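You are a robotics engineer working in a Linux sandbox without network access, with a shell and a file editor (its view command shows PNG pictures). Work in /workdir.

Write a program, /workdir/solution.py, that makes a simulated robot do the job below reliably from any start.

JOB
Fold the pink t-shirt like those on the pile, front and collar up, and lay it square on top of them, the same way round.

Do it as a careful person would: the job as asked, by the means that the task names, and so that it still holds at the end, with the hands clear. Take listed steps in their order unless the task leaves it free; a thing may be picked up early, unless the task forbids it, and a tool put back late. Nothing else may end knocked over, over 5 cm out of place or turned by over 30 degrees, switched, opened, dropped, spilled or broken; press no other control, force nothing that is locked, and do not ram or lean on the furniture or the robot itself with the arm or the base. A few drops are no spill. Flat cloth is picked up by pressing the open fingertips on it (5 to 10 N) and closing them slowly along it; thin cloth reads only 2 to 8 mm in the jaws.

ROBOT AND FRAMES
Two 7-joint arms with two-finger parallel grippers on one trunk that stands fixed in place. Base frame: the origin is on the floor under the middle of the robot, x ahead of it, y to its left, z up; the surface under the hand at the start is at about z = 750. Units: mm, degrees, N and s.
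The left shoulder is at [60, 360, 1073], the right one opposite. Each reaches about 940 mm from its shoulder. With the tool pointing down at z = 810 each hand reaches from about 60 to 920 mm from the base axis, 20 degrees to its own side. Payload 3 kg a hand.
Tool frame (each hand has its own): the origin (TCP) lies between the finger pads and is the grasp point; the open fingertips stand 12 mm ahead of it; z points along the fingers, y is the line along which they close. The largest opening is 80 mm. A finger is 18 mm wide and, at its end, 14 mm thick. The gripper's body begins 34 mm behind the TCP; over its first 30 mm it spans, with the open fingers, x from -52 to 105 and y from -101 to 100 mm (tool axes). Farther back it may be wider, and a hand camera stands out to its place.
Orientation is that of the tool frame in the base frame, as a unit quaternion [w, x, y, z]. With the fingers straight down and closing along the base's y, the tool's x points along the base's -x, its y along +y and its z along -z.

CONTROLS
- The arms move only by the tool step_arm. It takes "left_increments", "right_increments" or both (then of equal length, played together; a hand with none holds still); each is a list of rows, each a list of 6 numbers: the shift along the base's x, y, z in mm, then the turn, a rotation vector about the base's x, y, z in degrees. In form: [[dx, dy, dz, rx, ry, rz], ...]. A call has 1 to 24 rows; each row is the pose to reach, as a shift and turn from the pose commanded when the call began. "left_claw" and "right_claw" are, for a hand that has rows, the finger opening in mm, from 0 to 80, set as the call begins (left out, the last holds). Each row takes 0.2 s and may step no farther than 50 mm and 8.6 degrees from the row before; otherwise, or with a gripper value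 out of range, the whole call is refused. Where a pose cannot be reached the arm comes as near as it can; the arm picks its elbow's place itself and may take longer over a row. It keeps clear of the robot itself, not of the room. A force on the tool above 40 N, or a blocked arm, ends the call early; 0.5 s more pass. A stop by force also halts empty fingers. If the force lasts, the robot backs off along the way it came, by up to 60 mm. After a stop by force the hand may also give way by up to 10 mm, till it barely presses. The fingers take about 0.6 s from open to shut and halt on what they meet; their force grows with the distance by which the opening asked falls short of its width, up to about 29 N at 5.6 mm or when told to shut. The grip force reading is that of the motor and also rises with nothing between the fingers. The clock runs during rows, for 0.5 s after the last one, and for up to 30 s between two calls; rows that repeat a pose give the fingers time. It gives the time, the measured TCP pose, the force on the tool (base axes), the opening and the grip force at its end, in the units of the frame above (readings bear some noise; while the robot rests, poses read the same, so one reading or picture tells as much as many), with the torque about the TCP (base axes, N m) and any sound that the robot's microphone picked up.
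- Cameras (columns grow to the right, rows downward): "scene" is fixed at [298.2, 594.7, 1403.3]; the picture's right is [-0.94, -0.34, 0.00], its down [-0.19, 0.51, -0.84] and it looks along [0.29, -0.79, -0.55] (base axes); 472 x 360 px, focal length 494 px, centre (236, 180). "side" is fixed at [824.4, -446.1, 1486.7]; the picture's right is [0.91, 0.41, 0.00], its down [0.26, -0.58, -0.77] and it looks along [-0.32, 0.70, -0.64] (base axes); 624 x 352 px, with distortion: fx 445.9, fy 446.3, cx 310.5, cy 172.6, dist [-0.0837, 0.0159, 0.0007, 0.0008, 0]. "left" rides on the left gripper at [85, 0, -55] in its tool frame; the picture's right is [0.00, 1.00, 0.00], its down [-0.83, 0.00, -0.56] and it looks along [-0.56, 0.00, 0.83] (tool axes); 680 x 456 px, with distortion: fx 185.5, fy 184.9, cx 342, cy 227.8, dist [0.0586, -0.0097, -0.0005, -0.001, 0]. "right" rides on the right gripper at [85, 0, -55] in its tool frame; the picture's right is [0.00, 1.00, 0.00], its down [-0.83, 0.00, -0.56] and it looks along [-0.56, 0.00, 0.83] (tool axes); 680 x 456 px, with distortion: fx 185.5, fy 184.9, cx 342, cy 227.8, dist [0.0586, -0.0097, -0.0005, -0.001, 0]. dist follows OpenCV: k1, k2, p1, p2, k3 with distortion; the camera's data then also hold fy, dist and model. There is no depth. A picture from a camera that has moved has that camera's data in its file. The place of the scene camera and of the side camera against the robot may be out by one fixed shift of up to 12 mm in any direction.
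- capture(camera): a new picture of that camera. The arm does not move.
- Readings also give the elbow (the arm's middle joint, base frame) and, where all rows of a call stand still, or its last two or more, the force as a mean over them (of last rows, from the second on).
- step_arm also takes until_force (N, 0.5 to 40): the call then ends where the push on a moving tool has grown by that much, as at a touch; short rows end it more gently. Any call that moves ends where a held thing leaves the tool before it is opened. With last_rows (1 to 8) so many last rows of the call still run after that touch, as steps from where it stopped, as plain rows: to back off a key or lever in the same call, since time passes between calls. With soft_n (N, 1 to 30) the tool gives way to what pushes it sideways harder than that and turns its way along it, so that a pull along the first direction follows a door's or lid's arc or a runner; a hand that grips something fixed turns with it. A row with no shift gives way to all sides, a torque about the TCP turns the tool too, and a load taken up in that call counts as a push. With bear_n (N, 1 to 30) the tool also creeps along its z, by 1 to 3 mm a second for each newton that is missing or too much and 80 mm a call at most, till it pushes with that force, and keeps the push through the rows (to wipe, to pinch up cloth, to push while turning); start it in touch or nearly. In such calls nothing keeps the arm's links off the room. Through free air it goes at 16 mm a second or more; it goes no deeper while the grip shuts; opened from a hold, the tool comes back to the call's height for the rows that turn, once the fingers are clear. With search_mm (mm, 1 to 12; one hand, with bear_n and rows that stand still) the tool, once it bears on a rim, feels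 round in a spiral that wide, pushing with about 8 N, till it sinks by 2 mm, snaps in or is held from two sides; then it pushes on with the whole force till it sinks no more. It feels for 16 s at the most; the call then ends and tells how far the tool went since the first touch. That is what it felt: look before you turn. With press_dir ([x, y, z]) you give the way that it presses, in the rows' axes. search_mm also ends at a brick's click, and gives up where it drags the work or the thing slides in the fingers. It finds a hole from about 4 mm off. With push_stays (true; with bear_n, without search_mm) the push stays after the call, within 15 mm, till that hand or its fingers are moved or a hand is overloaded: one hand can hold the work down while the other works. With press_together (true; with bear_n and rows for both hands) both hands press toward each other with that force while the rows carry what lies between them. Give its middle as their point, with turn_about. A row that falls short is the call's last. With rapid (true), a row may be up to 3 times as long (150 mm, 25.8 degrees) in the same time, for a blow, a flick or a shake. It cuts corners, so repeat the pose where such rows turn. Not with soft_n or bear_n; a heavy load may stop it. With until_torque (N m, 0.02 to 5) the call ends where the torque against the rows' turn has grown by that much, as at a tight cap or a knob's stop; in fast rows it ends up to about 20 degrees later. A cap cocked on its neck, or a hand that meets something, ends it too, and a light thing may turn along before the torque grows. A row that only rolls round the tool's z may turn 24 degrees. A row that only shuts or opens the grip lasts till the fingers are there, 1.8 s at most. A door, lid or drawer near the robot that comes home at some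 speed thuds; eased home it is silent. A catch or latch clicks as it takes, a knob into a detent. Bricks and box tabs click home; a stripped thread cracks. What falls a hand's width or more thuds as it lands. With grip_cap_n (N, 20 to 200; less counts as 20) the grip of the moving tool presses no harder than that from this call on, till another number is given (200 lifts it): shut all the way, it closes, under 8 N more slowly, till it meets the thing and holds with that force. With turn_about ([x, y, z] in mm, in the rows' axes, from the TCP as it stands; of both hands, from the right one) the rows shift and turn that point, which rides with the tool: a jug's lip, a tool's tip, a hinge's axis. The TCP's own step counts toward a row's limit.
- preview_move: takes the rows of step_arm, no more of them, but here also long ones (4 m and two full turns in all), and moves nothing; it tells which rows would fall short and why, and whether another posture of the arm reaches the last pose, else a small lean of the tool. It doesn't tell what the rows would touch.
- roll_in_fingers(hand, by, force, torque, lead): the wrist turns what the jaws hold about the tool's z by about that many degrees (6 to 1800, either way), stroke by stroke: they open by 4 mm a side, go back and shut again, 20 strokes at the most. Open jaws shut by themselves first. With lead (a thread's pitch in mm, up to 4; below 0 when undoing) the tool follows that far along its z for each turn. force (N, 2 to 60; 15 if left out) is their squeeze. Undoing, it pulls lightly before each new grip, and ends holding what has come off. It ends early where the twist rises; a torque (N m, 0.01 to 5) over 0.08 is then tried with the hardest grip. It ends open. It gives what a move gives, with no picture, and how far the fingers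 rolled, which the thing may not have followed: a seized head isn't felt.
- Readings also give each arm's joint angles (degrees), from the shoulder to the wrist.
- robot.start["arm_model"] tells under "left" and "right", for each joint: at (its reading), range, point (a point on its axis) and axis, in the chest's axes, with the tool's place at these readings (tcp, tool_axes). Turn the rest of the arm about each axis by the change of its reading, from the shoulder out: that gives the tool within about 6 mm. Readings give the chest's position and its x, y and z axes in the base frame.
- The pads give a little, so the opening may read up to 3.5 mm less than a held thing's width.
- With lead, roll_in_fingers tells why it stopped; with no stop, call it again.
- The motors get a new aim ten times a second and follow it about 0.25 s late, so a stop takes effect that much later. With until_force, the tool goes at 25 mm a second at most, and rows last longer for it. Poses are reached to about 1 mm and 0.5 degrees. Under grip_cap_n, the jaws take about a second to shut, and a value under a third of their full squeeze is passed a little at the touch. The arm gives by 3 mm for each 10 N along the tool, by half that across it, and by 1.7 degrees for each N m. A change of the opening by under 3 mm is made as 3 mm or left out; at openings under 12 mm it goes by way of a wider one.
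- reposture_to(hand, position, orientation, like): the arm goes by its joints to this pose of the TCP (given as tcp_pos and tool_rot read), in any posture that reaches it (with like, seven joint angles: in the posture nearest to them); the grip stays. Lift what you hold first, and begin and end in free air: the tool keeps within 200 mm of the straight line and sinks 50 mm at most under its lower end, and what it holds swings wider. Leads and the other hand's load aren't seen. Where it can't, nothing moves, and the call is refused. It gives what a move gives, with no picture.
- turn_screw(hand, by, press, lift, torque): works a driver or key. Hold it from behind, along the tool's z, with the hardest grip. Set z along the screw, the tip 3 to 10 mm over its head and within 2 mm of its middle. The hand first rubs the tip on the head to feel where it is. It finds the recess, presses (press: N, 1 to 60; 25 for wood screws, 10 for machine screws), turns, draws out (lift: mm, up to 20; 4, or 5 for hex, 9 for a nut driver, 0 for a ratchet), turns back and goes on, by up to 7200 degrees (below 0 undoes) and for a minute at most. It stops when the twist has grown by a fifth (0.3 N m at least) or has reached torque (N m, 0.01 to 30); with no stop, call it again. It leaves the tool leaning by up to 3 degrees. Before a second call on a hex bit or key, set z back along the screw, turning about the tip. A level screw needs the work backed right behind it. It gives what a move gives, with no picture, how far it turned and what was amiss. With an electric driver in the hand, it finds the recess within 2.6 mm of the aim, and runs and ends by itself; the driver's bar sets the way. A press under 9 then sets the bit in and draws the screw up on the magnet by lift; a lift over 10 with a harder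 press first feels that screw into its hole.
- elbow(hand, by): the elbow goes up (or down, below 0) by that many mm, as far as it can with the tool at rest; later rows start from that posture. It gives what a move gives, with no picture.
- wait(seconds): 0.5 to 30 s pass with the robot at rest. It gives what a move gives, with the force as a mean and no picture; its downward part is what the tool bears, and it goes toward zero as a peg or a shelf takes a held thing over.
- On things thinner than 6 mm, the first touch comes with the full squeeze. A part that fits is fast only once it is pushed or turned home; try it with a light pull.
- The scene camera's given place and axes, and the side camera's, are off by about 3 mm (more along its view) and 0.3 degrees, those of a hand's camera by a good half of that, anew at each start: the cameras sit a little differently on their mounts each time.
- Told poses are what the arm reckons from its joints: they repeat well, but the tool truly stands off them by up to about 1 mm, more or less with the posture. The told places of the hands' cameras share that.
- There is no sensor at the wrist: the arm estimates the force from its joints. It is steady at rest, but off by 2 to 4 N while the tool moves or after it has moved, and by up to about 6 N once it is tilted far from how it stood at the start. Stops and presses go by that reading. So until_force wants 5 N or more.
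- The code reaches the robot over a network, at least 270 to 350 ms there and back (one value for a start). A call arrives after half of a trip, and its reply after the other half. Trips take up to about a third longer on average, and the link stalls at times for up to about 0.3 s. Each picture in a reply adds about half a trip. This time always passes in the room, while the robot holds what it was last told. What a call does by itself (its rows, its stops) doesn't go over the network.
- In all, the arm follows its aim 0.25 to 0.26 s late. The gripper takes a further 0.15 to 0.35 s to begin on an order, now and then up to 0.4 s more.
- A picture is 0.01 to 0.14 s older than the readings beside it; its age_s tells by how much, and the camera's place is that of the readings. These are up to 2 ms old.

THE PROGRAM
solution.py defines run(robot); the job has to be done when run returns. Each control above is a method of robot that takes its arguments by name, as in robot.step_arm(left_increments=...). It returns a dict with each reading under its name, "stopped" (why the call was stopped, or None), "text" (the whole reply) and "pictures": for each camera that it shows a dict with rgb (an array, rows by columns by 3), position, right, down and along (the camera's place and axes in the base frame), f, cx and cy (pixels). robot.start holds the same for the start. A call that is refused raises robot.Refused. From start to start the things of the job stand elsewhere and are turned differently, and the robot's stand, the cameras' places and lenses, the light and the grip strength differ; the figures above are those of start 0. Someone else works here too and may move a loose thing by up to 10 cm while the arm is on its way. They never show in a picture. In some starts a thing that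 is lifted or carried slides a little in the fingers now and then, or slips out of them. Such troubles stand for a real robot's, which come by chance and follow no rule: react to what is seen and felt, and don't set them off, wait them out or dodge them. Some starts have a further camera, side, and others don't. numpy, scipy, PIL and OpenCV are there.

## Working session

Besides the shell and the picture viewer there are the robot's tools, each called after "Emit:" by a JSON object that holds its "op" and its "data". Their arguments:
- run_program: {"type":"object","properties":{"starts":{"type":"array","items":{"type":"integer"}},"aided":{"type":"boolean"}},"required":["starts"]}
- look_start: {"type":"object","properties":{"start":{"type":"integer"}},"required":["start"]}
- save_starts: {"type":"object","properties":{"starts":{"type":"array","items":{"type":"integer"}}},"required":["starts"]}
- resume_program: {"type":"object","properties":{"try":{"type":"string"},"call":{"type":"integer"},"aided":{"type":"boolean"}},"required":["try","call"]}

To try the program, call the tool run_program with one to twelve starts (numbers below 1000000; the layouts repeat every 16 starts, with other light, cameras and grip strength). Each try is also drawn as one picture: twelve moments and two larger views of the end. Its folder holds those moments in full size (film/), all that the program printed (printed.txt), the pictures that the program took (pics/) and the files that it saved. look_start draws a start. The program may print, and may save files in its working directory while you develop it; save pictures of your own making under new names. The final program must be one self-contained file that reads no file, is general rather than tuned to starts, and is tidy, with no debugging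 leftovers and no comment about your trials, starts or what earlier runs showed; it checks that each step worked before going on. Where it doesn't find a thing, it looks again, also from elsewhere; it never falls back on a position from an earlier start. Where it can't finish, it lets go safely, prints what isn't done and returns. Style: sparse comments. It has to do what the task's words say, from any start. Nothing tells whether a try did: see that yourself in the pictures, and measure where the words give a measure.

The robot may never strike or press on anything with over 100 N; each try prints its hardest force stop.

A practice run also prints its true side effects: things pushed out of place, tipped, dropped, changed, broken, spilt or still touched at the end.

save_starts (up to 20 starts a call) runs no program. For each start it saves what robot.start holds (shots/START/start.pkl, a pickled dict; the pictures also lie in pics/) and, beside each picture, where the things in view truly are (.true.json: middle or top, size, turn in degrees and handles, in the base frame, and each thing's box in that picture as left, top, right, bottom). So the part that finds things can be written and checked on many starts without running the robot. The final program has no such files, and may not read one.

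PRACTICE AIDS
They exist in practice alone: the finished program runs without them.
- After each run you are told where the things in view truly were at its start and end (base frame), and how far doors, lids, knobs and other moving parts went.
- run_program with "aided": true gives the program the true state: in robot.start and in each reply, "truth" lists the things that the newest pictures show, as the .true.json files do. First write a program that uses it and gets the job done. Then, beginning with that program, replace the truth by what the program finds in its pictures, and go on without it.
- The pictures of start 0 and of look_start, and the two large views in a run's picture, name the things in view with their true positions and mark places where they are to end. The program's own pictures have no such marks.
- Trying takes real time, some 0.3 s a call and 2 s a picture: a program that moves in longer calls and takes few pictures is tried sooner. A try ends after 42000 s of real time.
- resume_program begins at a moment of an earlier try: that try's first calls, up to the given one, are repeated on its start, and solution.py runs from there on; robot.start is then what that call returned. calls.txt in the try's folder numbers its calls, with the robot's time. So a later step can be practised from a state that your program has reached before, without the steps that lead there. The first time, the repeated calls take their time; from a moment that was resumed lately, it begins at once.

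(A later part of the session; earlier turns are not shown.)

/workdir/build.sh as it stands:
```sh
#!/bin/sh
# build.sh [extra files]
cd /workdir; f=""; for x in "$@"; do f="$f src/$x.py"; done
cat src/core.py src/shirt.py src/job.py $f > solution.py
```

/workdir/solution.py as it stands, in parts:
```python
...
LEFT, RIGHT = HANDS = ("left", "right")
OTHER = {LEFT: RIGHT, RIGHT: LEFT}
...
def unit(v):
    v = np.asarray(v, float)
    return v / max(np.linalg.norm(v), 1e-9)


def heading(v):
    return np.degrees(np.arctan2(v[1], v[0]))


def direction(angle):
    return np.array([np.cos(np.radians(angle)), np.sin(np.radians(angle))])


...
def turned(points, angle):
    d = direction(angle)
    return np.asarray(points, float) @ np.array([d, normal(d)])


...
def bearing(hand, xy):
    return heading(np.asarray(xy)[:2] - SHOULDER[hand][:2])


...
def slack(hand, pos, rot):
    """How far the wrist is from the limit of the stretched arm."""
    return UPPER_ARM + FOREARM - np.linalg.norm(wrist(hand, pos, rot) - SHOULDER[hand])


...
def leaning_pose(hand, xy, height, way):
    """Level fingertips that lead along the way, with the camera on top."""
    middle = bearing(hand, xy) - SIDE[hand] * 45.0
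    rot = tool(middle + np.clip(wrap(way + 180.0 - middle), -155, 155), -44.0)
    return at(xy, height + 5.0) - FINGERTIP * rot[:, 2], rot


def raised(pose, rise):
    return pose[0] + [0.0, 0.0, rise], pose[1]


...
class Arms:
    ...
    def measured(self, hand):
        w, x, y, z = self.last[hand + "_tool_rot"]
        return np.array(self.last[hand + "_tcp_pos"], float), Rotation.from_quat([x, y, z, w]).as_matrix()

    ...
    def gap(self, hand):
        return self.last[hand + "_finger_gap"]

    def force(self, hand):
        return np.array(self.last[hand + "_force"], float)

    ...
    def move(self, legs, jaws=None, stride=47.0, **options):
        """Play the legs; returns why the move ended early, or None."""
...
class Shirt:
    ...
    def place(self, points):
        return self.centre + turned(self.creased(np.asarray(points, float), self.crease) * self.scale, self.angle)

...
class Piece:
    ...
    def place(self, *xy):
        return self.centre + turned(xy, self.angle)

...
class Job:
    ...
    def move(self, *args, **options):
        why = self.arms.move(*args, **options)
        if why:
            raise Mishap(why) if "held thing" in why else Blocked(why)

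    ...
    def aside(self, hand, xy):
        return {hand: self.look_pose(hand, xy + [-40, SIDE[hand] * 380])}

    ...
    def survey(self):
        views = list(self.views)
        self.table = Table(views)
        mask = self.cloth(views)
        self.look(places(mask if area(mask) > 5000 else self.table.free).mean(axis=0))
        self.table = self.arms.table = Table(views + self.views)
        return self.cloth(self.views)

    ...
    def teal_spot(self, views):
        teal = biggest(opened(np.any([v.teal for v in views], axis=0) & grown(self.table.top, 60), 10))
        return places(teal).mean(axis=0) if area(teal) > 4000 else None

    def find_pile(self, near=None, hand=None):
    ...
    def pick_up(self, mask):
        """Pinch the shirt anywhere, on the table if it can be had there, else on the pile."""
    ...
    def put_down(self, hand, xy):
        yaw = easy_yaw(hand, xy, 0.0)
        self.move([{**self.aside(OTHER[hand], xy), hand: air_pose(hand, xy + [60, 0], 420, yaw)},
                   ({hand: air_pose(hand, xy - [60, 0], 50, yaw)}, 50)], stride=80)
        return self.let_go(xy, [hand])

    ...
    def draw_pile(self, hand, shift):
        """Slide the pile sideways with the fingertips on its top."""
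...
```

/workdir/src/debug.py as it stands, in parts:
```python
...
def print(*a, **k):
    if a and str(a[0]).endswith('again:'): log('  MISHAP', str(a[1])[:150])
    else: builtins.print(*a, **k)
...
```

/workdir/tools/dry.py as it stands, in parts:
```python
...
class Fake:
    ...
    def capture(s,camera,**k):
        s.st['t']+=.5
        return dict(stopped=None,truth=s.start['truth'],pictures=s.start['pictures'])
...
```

View /workdir/v/b.png

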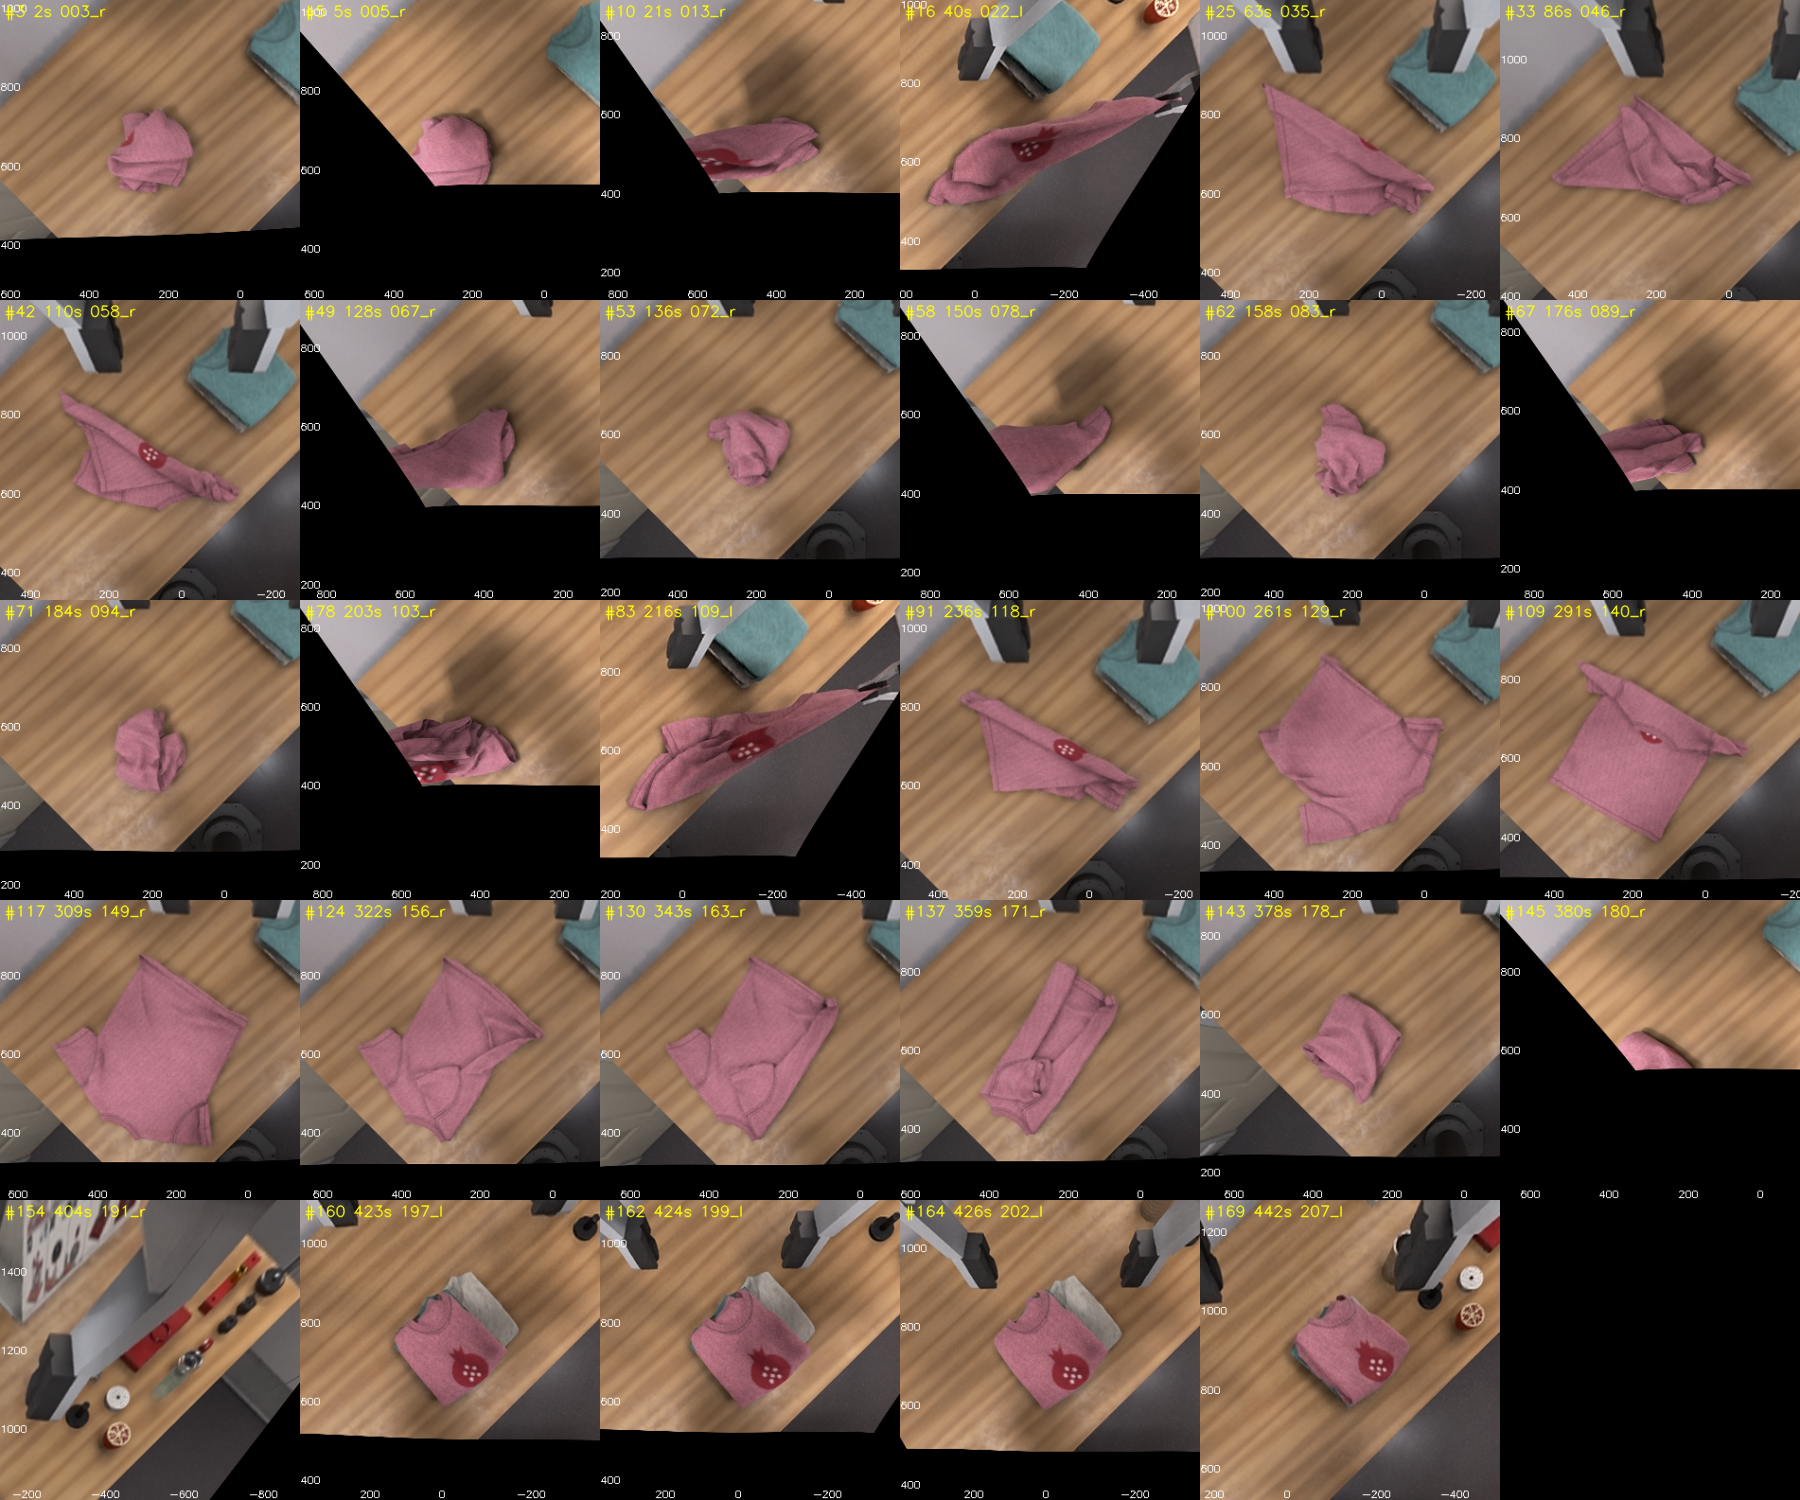

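View /workdir/v/a.png

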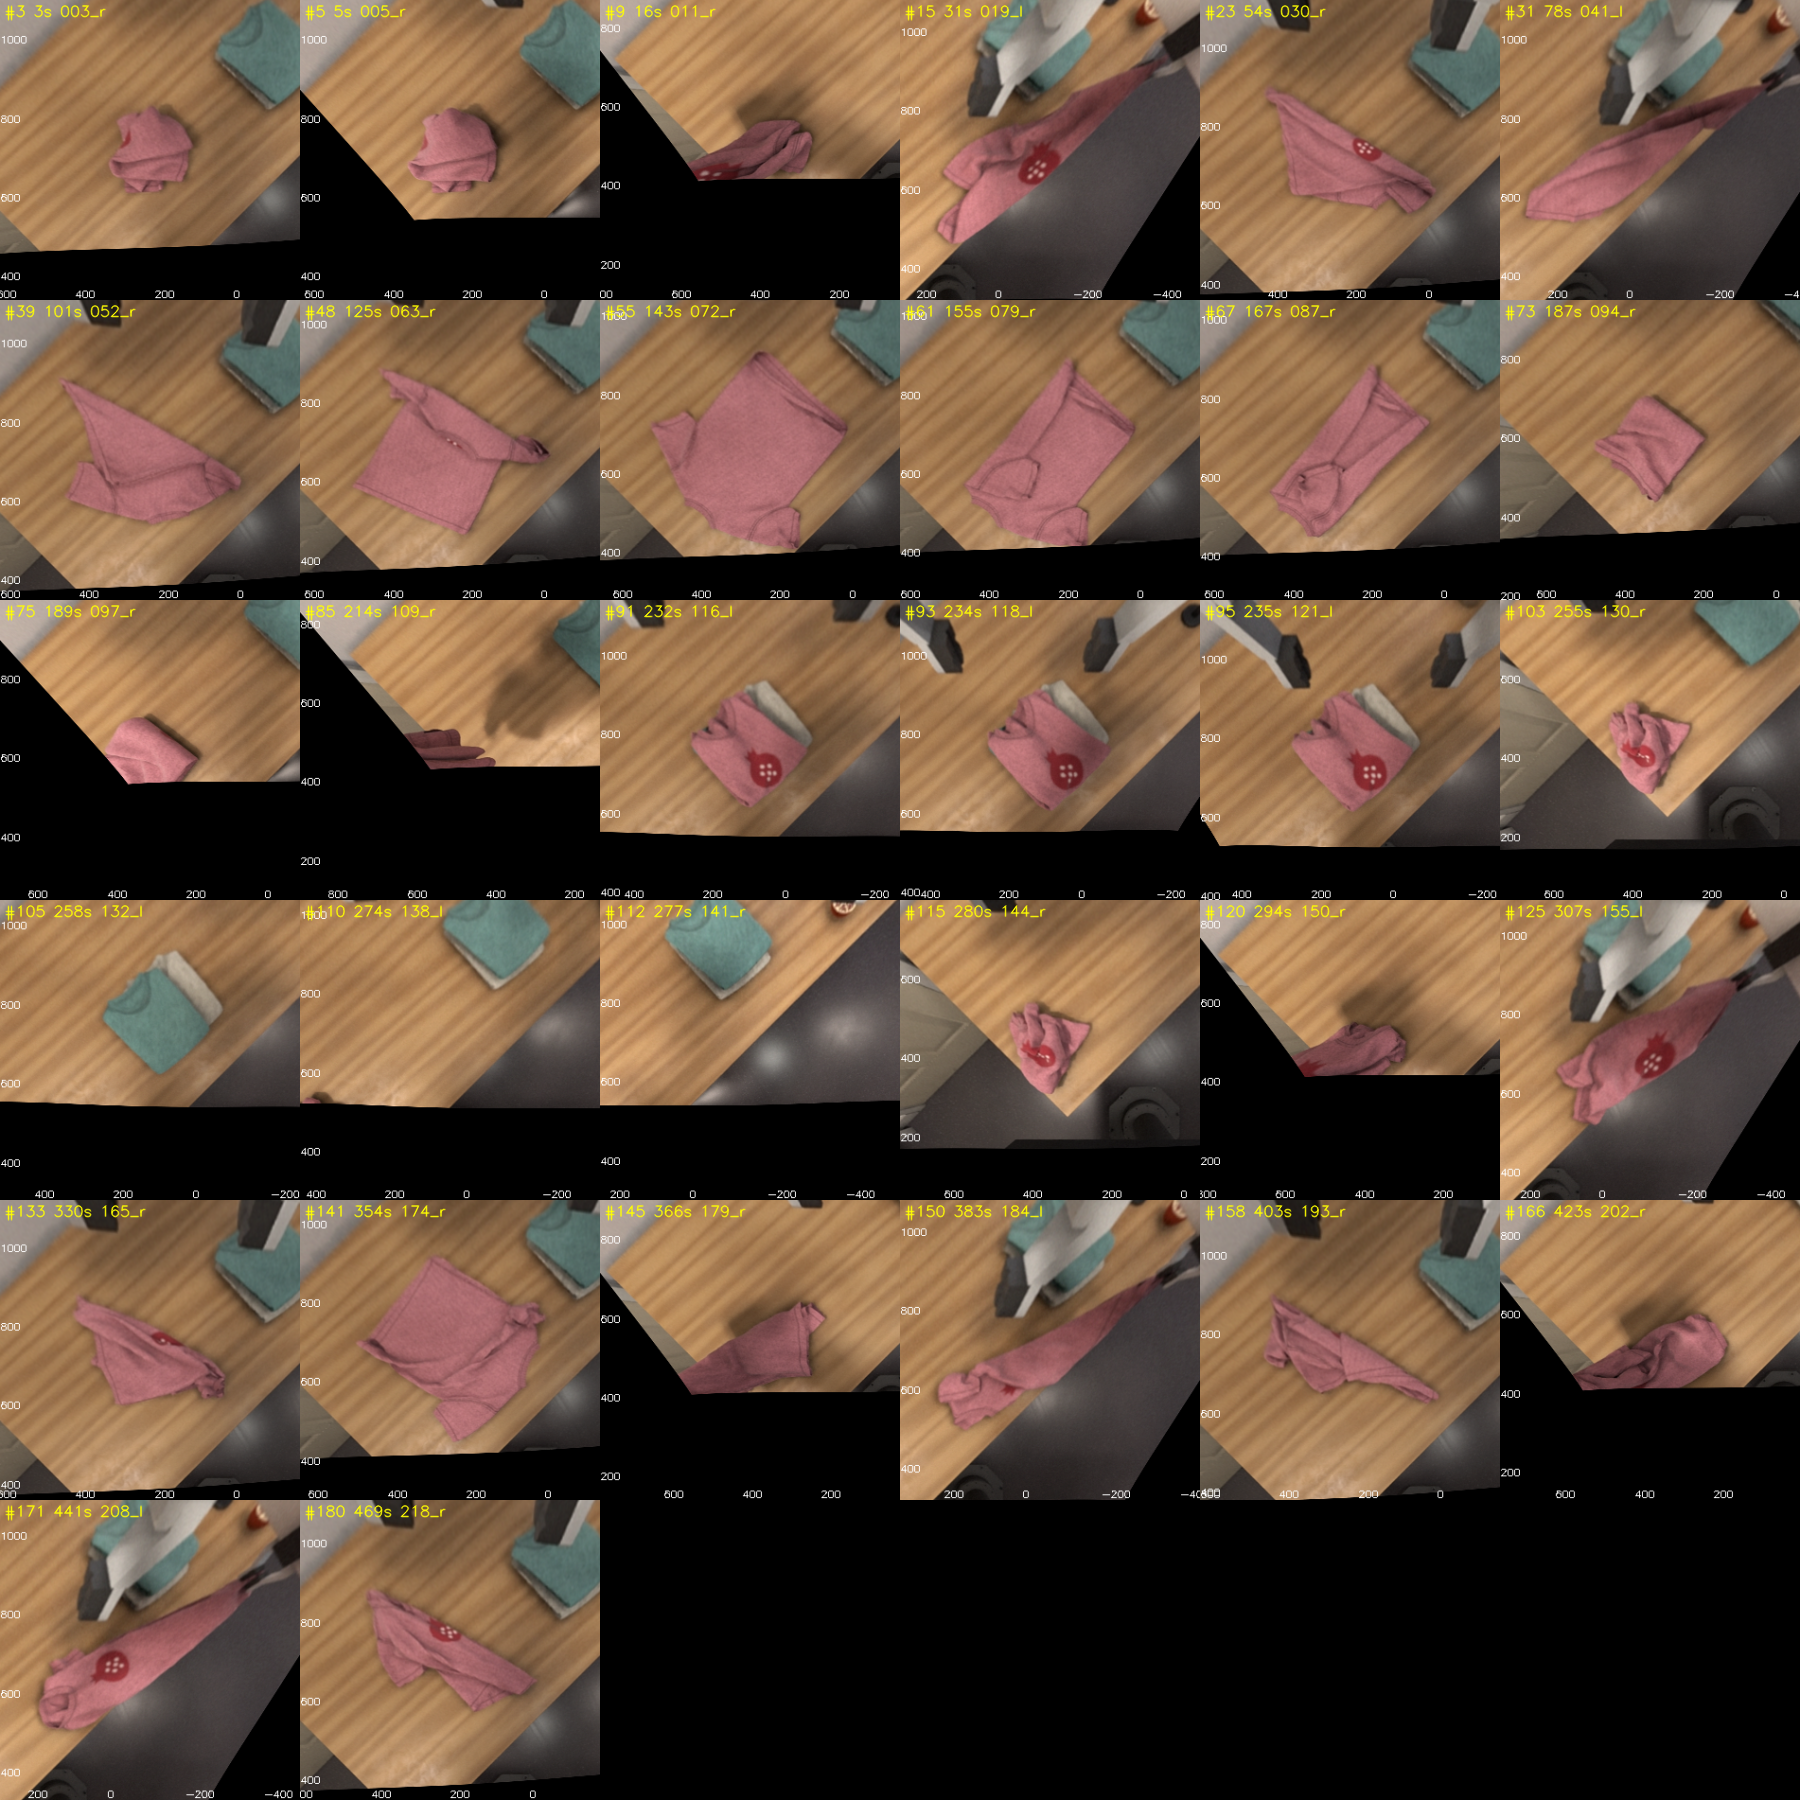

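```bash
cd /workdir; cat tools/rows.py; python tools/rows.py 028 2 7 204 205 206 207 208 209 210 211 213 214 215
```

```text
# rows.py RUN first count starts: looks first..first+count of each start, one row each
import sys; sys.path.insert(0,'/workdir/tools')
from story import *
run,first,count=sys.argv[1],int(sys.argv[2]),int(sys.argv[3]); ims=[];names=[]
for s in sys.argv[4:]:
    C=captures(run,s); keep=[c for i,c in enumerate(C) if not(i+1<len(C) and C[i+1][0]==c[0]+1)][first:first+count]
    ims+=[flat(load_pic(f),700,3) for _,_,f in keep]+[None]*(count-len(keep)); names+=['%s #%d %ds'%(s,n,t) for n,t,f in keep]+['']*(count-len(keep))
cv2.imwrite('/workdir/v/a.png',sheet(ims,count,1800//count if count>7 else 250,names))
```

View /workdir/v/a.png

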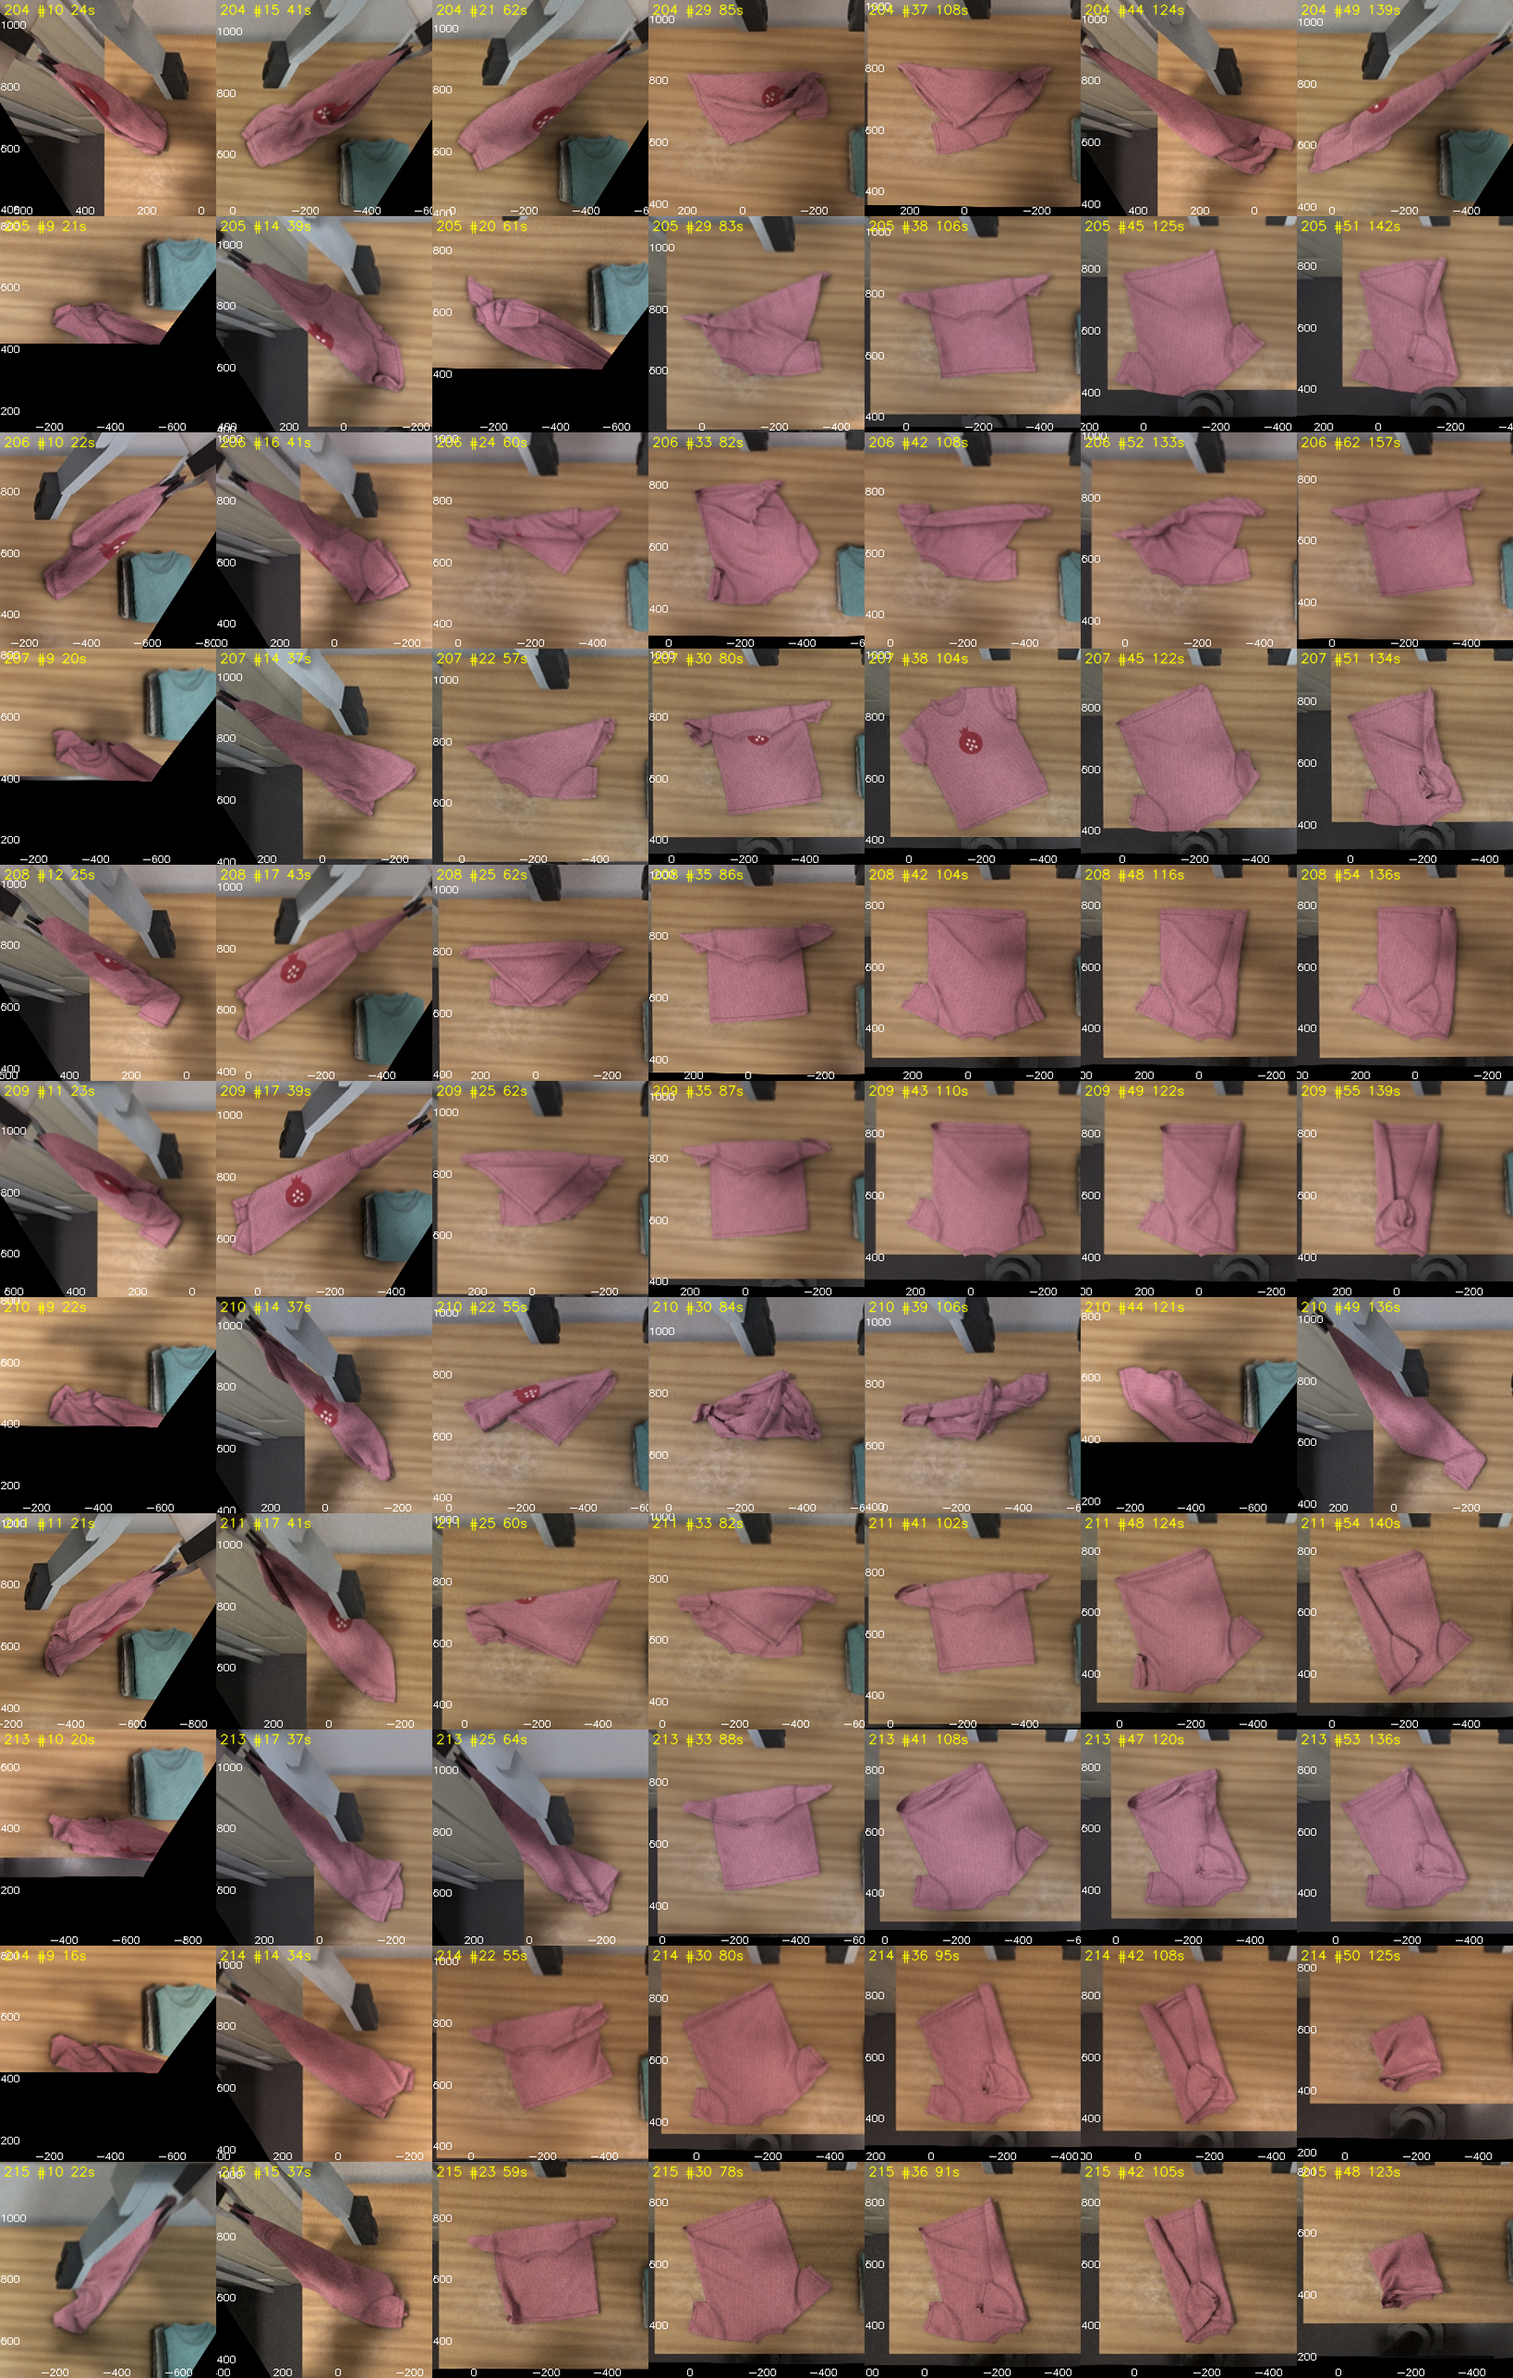

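```bash
cd /workdir; cat > src/shear.py <<'E'

def piles(s, cam, home):
    T = {t['name'][7:11]: t for t in s.arms.robot.capture(camera=cam)['truth'] if 'folded' in t['name']}
    f = lambda t: '%d,%d,%d z%d t%d' % (*turned(np.array(t['centre'][:2]) - home, -46).round(), t['yaw'] + 44, t['centre'][2], t['tilt'])
    return ' '.join(k[0] + ':' + f(t) for k, t in sorted(T.items()))
def setup(spy):
    k = START // 16; far = START % 16 == 4
    home = [958, -53] if far else [887, -124]
    def push_pile(self, back, height, offset, step):
        hand = max(HANDS, key=lambda h: direction(bearing(h, self.home)) @ back)
        side = self.pile.place(offset, 0) - (self.pile.size[1] / 2 + 5) * unit(back)
        poses = [leaning_pose(hand, side + ahead * unit(back), height, heading(back)) for ahead in np.arange(-45, np.linalg.norm(back), 4)]
        end = max(poses, key=lambda pose: pose[0][:2] @ unit(back) + 9 * min(slack(hand, *pose) - 3, 0))
        clear = (end[0] - [*(60 * unit(back)), 0], end[1])
        self.move([self.aside(OTHER[hand], self.home), {hand: raised(poses[0], 220)}, {hand: raised(poses[0], 50)}], {hand: 80}, 100)
        n = [p is end for p in poses].index(True)
        for goal in [poses[i] for i in (0, n // 4, n // 2, 3 * n // 4, n)]:
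            why = self.arms.move([({hand: goal}, step)])
            m = self.arms.measured(hand)
            log('  PUSH off', (m[0] - goal[0]).round(), Rotation.from_matrix(m[1] @ goal[1].T).as_rotvec(degrees=True).round(), 'line', round(heading(m[1][:, 1]) % 180 - 46), 'j', np.round(self.arms.last[hand + '_joint angles']), 'f', self.arms.force(hand).round(), 'gap', self.arms.gap(hand), piles(self, hand, home), why or '')
        self.move([({hand: clear}, 25), {hand: raised(clear, 150)}])
        return hand
    def work(s):
        mask = s.survey(); s.find_pile(s.teal_spot(s.views))
        s.put_down(s.pick_up(mask), s.pile.place(130, 640))
        for cycle in range(3):
            height, offset, step = [(6, 0, 14), (3, 0, 14), (3, -12, 14), (6, -12, 14), (3, 0, 7), (1, 0, 14)][(k + 2 * cycle) % 6]
            s.find_pile(s.pile.centre)
            s.home = np.array(home, float) if s.home is None else s.home
            goal = s.home + turned((0, 278 if far else 195), 46)
            s.pile.angle, real = heading(goal - s.pile.centre) - 90, s.pile.angle
            s.draw_pile(RIGHT, np.linalg.norm(goal - s.pile.centre))
            log('PUSH', height, offset, step, 'dragged', piles(s, RIGHT, home))
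            hand = push_pile(s, s.home - s.pile.centre, height, offset, step)
            s.find_pile(s.home, hand)
            builtins.print(height, offset, step, piles(s, hand, home))
    Job.work = work; spy.cap = 170
E
./build.sh debug shear; START=4 timeout 200 python - <<'E' 2>&1 | tail -5
import ast; ast.parse(open('/workdir/solution.py').read()); print('ok')
E
```

```text
ok
```

Emit:
{"op": "run_program", "data": {"starts": [4,20,36,52,68,84,8,24,40,56,72,88], "aided": true}}

```text
start 4: the program ran to its end; ended at 121 s after 64 calls; force stops 0; side effects: tee pile was pushed out of place; picture: runs/029_start4/film.png
truly, at the start (base frame, mm): pink t-shirt middle [727.0, 237.0, 772.0], its own corners (two of the hem, then the upper outer ends) [[698.0, 190.0, 753.0], [727.0, 244.0, 752.0], [789.0, 204.0, 751.0], [626.0, 308.0, 752.0]], the middle of its top edge [745.0, 292.0, 752.0], 22% lying open; folded teal t-shirt middle [958.0, -53.0, 781.0], turned -44.0 degrees; folded cream t-shirt middle [962.0, -43.0, 760.0], turned -46.0 degrees
truly, at the end (base frame, mm): pink t-shirt middle [570.0, 475.0, 779.0], its own corners (two of the hem, then the upper outer ends) [[559.0, 460.0, 764.0], [589.0, 457.0, 775.0], [676.0, 462.0, 751.0], [543.0, 443.0, 751.0]], the middle of its top edge [569.0, 470.0, 752.0], 18% lying open; folded teal t-shirt middle [988.0, -7.0, 781.0], turned -34.0 degrees; folded cream t-shirt middle [991.0, 4.0, 760.0], turned -37.0 degrees; perforated press basket middle [1177.0, -180.0, 775.0], turned -45.0 degrees; light switch rocker middle [838.0, 697.0, 1193.0], turned to 7.0 degrees (shut -7.0, open 7.0); black press plate middle [1110.0, -269.0, 765.0], turned -45.0 degrees; pomegranate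 half middle [1043.0, -350.0, 763.0], turned -45.0 degrees; white drain disc middle [1153.0, -368.0, 754.0], turned -45.0 degrees; steel juice pan middle [1247.0, -274.0, 760.0], turned -45.0 degrees
truly, parts that move: light switch rocker turns from -7 (shut) to 7 (open) degrees: 7 at the start, 7 to 7 on the way, 7 at the end; door lever turns from 0 (shut) to 40 (open) degrees: -0 at the start, -0 to -0 on the way, -0 at the end
6 0 14 c:-22,-10,-22 z760 t0 t:-29,-12,-19 z781 t0
3 -12 14 c:64,16,7 z760 t0 t:54,10,10 z781 t0
crash 121 538

start 20: the program ran to its end; ended at 158 s after 84 calls; force stops 4, the hardest at 40 N; side effects: tee pile was pushed out of place; picture: runs/029_start20/film.png
truly, at the start (base frame, mm): pink t-shirt middle [727.0, 237.0, 772.0], its own corners (two of the hem, then the upper outer ends) [[698.0, 190.0, 753.0], [727.0, 244.0, 752.0], [789.0, 204.0, 751.0], [626.0, 308.0, 752.0]], the middle of its top edge [745.0, 292.0, 752.0], 22% lying open
truly, at the end (base frame, mm): pink t-shirt middle [569.0, 462.0, 778.0], its own corners (two of the hem, then the upper outer ends) [[558.0, 489.0, 764.0], [590.0, 495.0, 757.0], [605.0, 397.0, 751.0], [509.0, 490.0, 751.0]], the middle of its top edge [640.0, 491.0, 754.0], 20% lying open; folded teal t-shirt middle [935.0, 20.0, 781.0], turned -42.0 degrees; folded cream t-shirt middle [940.0, 28.0, 760.0], turned -45.0 degrees
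truly, parts that move: door lever turns from 0 (shut) to 40 (open) degrees: -0 at the start, -0 to -0 on the way, -0 at the end
3 0 14 c:3,-2,-7 z760 t0 t:-6,2,-4 z781 t0
6 -12 14 c:10,-2,-7 z760 t0 t:1,-1,-4 z781 t0
1 0 14 c:46,69,-1 z760 t0 t:37,67,2 z781 t0
done 156 822

start 36: the program ran to its end; ended at 162 s after 83 calls; force stops 0; side effects: none; picture: runs/029_start36/film.png
truly, at the start (base frame, mm): pink t-shirt middle [727.0, 237.0, 772.0], its own corners (two of the hem, then the upper outer ends) [[698.0, 190.0, 753.0], [727.0, 244.0, 752.0], [789.0, 204.0, 751.0], [626.0, 308.0, 752.0]], the middle of its top edge [745.0, 292.0, 752.0], 22% lying open; folded teal t-shirt middle [958.0, -53.0, 781.0], turned -44.0 degrees; light switch rocker middle [838.0, 697.0, 1193.0], turned to 7.0 degrees (shut -7.0, open 7.0); folded cream t-shirt middle [962.0, -43.0, 760.0], turned -46.0 degrees
truly, at the end (base frame, mm): pink t-shirt middle [566.0, 465.0, 780.0], its own corners (two of the hem, then the upper outer ends) [[561.0, 486.0, 759.0], [583.0, 499.0, 751.0], [610.0, 389.0, 751.0], [507.0, 484.0, 751.0]], the middle of its top edge [627.0, 490.0, 752.0], 20% lying open; folded teal t-shirt middle [958.0, -45.0, 781.0], turned -44.0 degrees; folded cream t-shirt middle [965.0, -36.0, 760.0], turned -46.0 degrees
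truly, parts that move: light switch rocker turns from -7 (shut) to 7 (open) degrees: 7 at the start, 7 to 7 on the way, 7 at the end; door lever turns from 0 (shut) to 40 (open) degrees: -0 at the start, -0 to -0 on the way, -0 at the end
3 -12 14 c:18,3,-2 z760 t0 t:7,1,1 z781 t0
3 0 7 c:23,8,0 z760 t0 t:10,5,1 z781 t0
6 0 14 c:17,7,-2 z760 t0 t:6,6,0 z781 t0
done 161 548

start 52: the program ran to its end; ended at 110 s after 57 calls; force stops 5, the hardest at 46 N; side effects: tee pile was pushed out of place; picture: runs/029_start52/film.png
truly, at the start (base frame, mm): pink t-shirt middle [727.0, 237.0, 772.0], its own corners (two of the hem, then the upper outer ends) [[698.0, 190.0, 753.0], [727.0, 244.0, 752.0], [789.0, 204.0, 751.0], [626.0, 308.0, 752.0]], the middle of its top edge [745.0, 292.0, 752.0], 22% lying open
truly, at the end (base frame, mm): pink t-shirt middle [576.0, 472.0, 779.0], its own corners (two of the hem, then the upper outer ends) [[581.0, 503.0, 757.0], [597.0, 496.0, 751.0], [613.0, 390.0, 751.0], [502.0, 483.0, 751.0]], the middle of its top edge [646.0, 483.0, 752.0], 20% lying open; folded cream t-shirt middle [920.0, 70.0, 760.0], turned -42.0 degrees; folded teal t-shirt middle [916.0, 60.0, 781.0], turned -39.0 degrees
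truly, parts that move: door lever turns from 0 (shut) to 40 (open) degrees: -0 at the start, -0 to -0 on the way, -0 at the end
6 -12 14 c:-35,-8,-26 z760 t0 t:-41,-11,-23 z781 t0
crash 110 583

start 68: the program ran to its end; ended at 167 s after 84 calls; force stops 0; side effects: tee pile was pushed out of place; picture: runs/029_start68/film.png
truly, at the start (base frame, mm): pink t-shirt middle [727.0, 237.0, 772.0], its own corners (two of the hem, then the upper outer ends) [[698.0, 190.0, 753.0], [727.0, 244.0, 752.0], [789.0, 204.0, 751.0], [626.0, 308.0, 752.0]], the middle of its top edge [745.0, 292.0, 752.0], 22% lying open
truly, at the end (base frame, mm): pink t-shirt middle [570.0, 459.0, 776.0], its own corners (two of the hem, then the upper outer ends) [[553.0, 491.0, 761.0], [600.0, 484.0, 752.0], [600.0, 397.0, 751.0], [527.0, 513.0, 751.0]], the middle of its top edge [646.0, 478.0, 753.0], 20% lying open; folded teal t-shirt middle [993.0, -7.0, 781.0], turned -40.0 degrees; folded cream t-shirt middle [996.0, 2.0, 760.0], turned -45.0 degrees
truly, parts that move: door lever turns from 0 (shut) to 40 (open) degrees: -0 at the start, -0 to -0 on the way, -0 at the end
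3 0 7 c:14,6,-1 z760 t0 t:3,1,1 z781 t0
6 0 14 c:-35,-4,-27 z760 t0 t:-43,-6,-24 z781 t0
3 -12 14 c:66,11,-1 z760 t0 t:57,7,4 z781 t0
done 166 688

start 84: the program ran to its end; ended at 162 s after 83 calls; force stops 4, the hardest at 40 N; side effects: none; picture: runs/029_start84/film.png
truly, at the start (base frame, mm): pink t-shirt middle [727.0, 237.0, 772.0], its own corners (two of the hem, then the upper outer ends) [[698.0, 190.0, 753.0], [727.0, 244.0, 752.0], [789.0, 204.0, 751.0], [626.0, 308.0, 752.0]], the middle of its top edge [745.0, 292.0, 752.0], 22% lying open
truly, at the end (base frame, mm): pink t-shirt middle [569.0, 466.0, 777.0], its own corners (two of the hem, then the upper outer ends) [[559.0, 493.0, 766.0], [590.0, 499.0, 755.0], [615.0, 396.0, 751.0], [508.0, 476.0, 751.0]], the middle of its top edge [638.0, 488.0, 754.0], 20% lying open; folded teal t-shirt middle [955.0, -52.0, 781.0], turned -44.0 degrees; folded cream t-shirt middle [962.0, -46.0, 760.0], turned -47.0 degrees
truly, parts that move: door lever turns from 0 (shut) to 40 (open) degrees: -0 at the start, -0 to -0 on the way, -0 at the end
1 0 14 c:36,71,-2 z760 t0 t:26,67,1 z781 t0
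3 0 14 c:30,11,-1 z760 t0 t:17,10,2 z781 t0
6 -12 14 c:8,2,-3 z760 t0 t:-1,3,0 z781 t0
done 160 857

start 8: the program ran to its end; ended at 67 s after 33 calls; force stops 0; side effects: none; picture: runs/029_start8/film.png
truly, at the start (base frame, mm): pink t-shirt middle [642.0, 240.0, 772.0], its own corners (two of the hem, then the upper outer ends) [[606.0, 198.0, 753.0], [644.0, 247.0, 752.0], [698.0, 198.0, 751.0], [554.0, 326.0, 751.0]], the middle of its top edge [669.0, 292.0, 752.0], 22% lying open; folded teal t-shirt middle [887.0, -124.0, 781.0], turned -44.0 degrees; folded cream t-shirt middle [891.0, -114.0, 760.0], turned -46.0 degrees
truly, at the end (base frame, mm): pink t-shirt middle [493.0, 390.0, 778.0], its own corners (two of the hem, then the upper outer ends) [[477.0, 418.0, 763.0], [517.0, 404.0, 752.0], [535.0, 322.0, 751.0], [427.0, 429.0, 751.0]], the middle of its top edge [561.0, 406.0, 752.0], 20% lying open; folded teal t-shirt middle [858.0, -112.0, 781.0], turned -51.0 degrees; folded cream t-shirt middle [867.0, -109.0, 760.0], turned -54.0 degrees; pomegranate half middle [972.0, -421.0, 763.0], turned -45.0 degrees
truly, parts that move: door lever turns from 0 (shut) to 40 (open) degrees: -0 at the start, -0 to -0 on the way, -0 at the end
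crash 66 552

start 24: the program ran to its end; ended at 63 s after 33 calls; force stops 0; side effects: none; picture: runs/029_start24/film.png
truly, at the start (base frame, mm): pink t-shirt middle [642.0, 240.0, 772.0], its own corners (two of the hem, then the upper outer ends) [[606.0, 198.0, 753.0], [644.0, 247.0, 752.0], [698.0, 198.0, 751.0], [554.0, 326.0, 751.0]], the middle of its top edge [669.0, 292.0, 752.0], 22% lying open
truly, at the end (base frame, mm): pink t-shirt middle [491.0, 388.0, 776.0], its own corners (two of the hem, then the upper outer ends) [[446.0, 392.0, 751.0], [514.0, 410.0, 751.0], [527.0, 336.0, 751.0], [450.0, 450.0, 751.0]], the middle of its top edge [566.0, 411.0, 752.0], 19% lying open; folded teal t-shirt middle [862.0, -99.0, 781.0], turned -45.0 degrees; folded cream t-shirt middle [869.0, -92.0, 760.0], turned -48.0 degrees; pomegranate half middle [972.0, -421.0, 763.0], turned -45.0 degrees
truly, parts that move: door lever turns from 0 (shut) to 40 (open) degrees: -0 at the start, -0 to -0 on the way, -0 at the end
crash 63 491

start 40: the program ran to its end; ended at 68 s after 33 calls; force stops 0; side effects: none; picture: runs/029_start40/film.png
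truly, at the start (base frame, mm): pink t-shirt middle [642.0, 240.0, 772.0], its own corners (two of the hem, then the upper outer ends) [[606.0, 198.0, 753.0], [644.0, 247.0, 752.0], [698.0, 198.0, 751.0], [554.0, 326.0, 751.0]], the middle of its top edge [669.0, 292.0, 752.0], 22% lying open
truly, at the end (base frame, mm): pink t-shirt middle [503.0, 412.0, 775.0], its own corners (two of the hem, then the upper outer ends) [[482.0, 383.0, 751.0], [517.0, 380.0, 771.0], [628.0, 397.0, 751.0], [455.0, 352.0, 751.0]], the middle of its top edge [518.0, 415.0, 752.0], 21% lying open; folded teal t-shirt middle [860.0, -103.0, 781.0], turned -47.0 degrees; folded cream t-shirt middle [867.0, -96.0, 760.0], turned -49.0 degrees; pomegranate half middle [972.0, -421.0, 763.0], turned -45.0 degrees
truly, parts that move: door lever turns from 0 (shut) to 40 (open) degrees: -0 at the start, -0 to -0 on the way, -0 at the end
crash 68 411

start 56: the program ran to its end; ended at 61 s after 33 calls; force stops 0; side effects: none; picture: runs/029_start56/film.png
truly, at the start (base frame, mm): pink t-shirt middle [642.0, 240.0, 772.0], its own corners (two of the hem, then the upper outer ends) [[606.0, 198.0, 753.0], [644.0, 247.0, 752.0], [698.0, 198.0, 751.0], [554.0, 326.0, 751.0]], the middle of its top edge [669.0, 292.0, 752.0], 22% lying open; folded teal t-shirt middle [887.0, -124.0, 781.0], turned -44.0 degrees; folded cream t-shirt middle [891.0, -114.0, 760.0], turned -46.0 degrees
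truly, at the end (base frame, mm): pink t-shirt middle [507.0, 393.0, 776.0], its own corners (two of the hem, then the upper outer ends) [[479.0, 402.0, 762.0], [528.0, 411.0, 751.0], [549.0, 349.0, 751.0], [436.0, 404.0, 751.0]], the middle of its top edge [578.0, 430.0, 752.0], 20% lying open; folded teal t-shirt middle [850.0, -124.0, 781.0], turned -57.0 degrees; folded cream t-shirt middle [858.0, -119.0, 760.0], turned -60.0 degrees; pomegranate half middle [972.0, -421.0, 763.0], turned -45.0 degrees
truly, parts that move: door lever turns from 0 (shut) to 40 (open) degrees: -0 at the start, -0 to -0 on the way, -0 at the end
crash 61 335

start 72: the program ran to its end; ended at 69 s after 33 calls; force stops 0; side effects: none; picture: runs/029_start72/film.png
truly, at the start (base frame, mm): pink t-shirt middle [642.0, 240.0, 772.0], its own corners (two of the hem, then the upper outer ends) [[606.0, 198.0, 753.0], [644.0, 247.0, 752.0], [698.0, 198.0, 751.0], [554.0, 326.0, 751.0]], the middle of its top edge [669.0, 292.0, 752.0], 22% lying open
truly, at the end (base frame, mm): pink t-shirt middle [502.0, 390.0, 775.0], its own corners (two of the hem, then the upper outer ends) [[462.0, 407.0, 752.0], [527.0, 410.0, 752.0], [546.0, 329.0, 751.0], [449.0, 448.0, 751.0]], the middle of its top edge [576.0, 412.0, 752.0], 21% lying open; folded teal t-shirt middle [863.0, -104.0, 781.0], turned -45.0 degrees; folded cream t-shirt middle [868.0, -95.0, 760.0], turned -47.0 degrees; pomegranate half middle [972.0, -421.0, 763.0], turned -45.0 degrees
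truly, parts that move: door lever turns from 0 (shut) to 40 (open) degrees: -0 at the start, -0 to -0 on the way, -0 at the end
crash 69 459

start 88: the program ran to its end; ended at 66 s after 33 calls; force stops 0; side effects: none; picture: runs/029_start88/film.png
truly, at the start (base frame, mm): pink t-shirt middle [642.0, 240.0, 772.0], its own corners (two of the hem, then the upper outer ends) [[606.0, 198.0, 753.0], [644.0, 247.0, 752.0], [698.0, 198.0, 751.0], [554.0, 326.0, 751.0]], the middle of its top edge [669.0, 292.0, 752.0], 22% lying open; folded teal t-shirt middle [887.0, -124.0, 781.0], turned -44.0 degrees; light switch rocker middle [768.0, 626.0, 1193.0], turned to 7.0 degrees (shut -7.0, open 7.0); folded cream t-shirt middle [891.0, -114.0, 760.0], turned -46.0 degrees
truly, at the end (base frame, mm): pink t-shirt middle [492.0, 386.0, 775.0], its own corners (two of the hem, then the upper outer ends) [[468.0, 401.0, 765.0], [524.0, 407.0, 751.0], [527.0, 342.0, 751.0], [444.0, 441.0, 751.0]], the middle of its top edge [573.0, 403.0, 752.0], 21% lying open; folded teal t-shirt middle [865.0, -102.0, 781.0], turned -45.0 degrees; folded cream t-shirt middle [870.0, -93.0, 760.0], turned -48.0 degrees; pomegranate half middle [972.0, -421.0, 763.0], turned -45.0 degrees
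truly, parts that move: light switch rocker turns from -7 (shut) to 7 (open) degrees: 7 at the start, 7 to 7 on the way, 7 at the end; door lever turns from 0 (shut) to 40 (open) degrees: -0 at the start, -0 to -0 on the way, -0 at the end
crash 66 513
```

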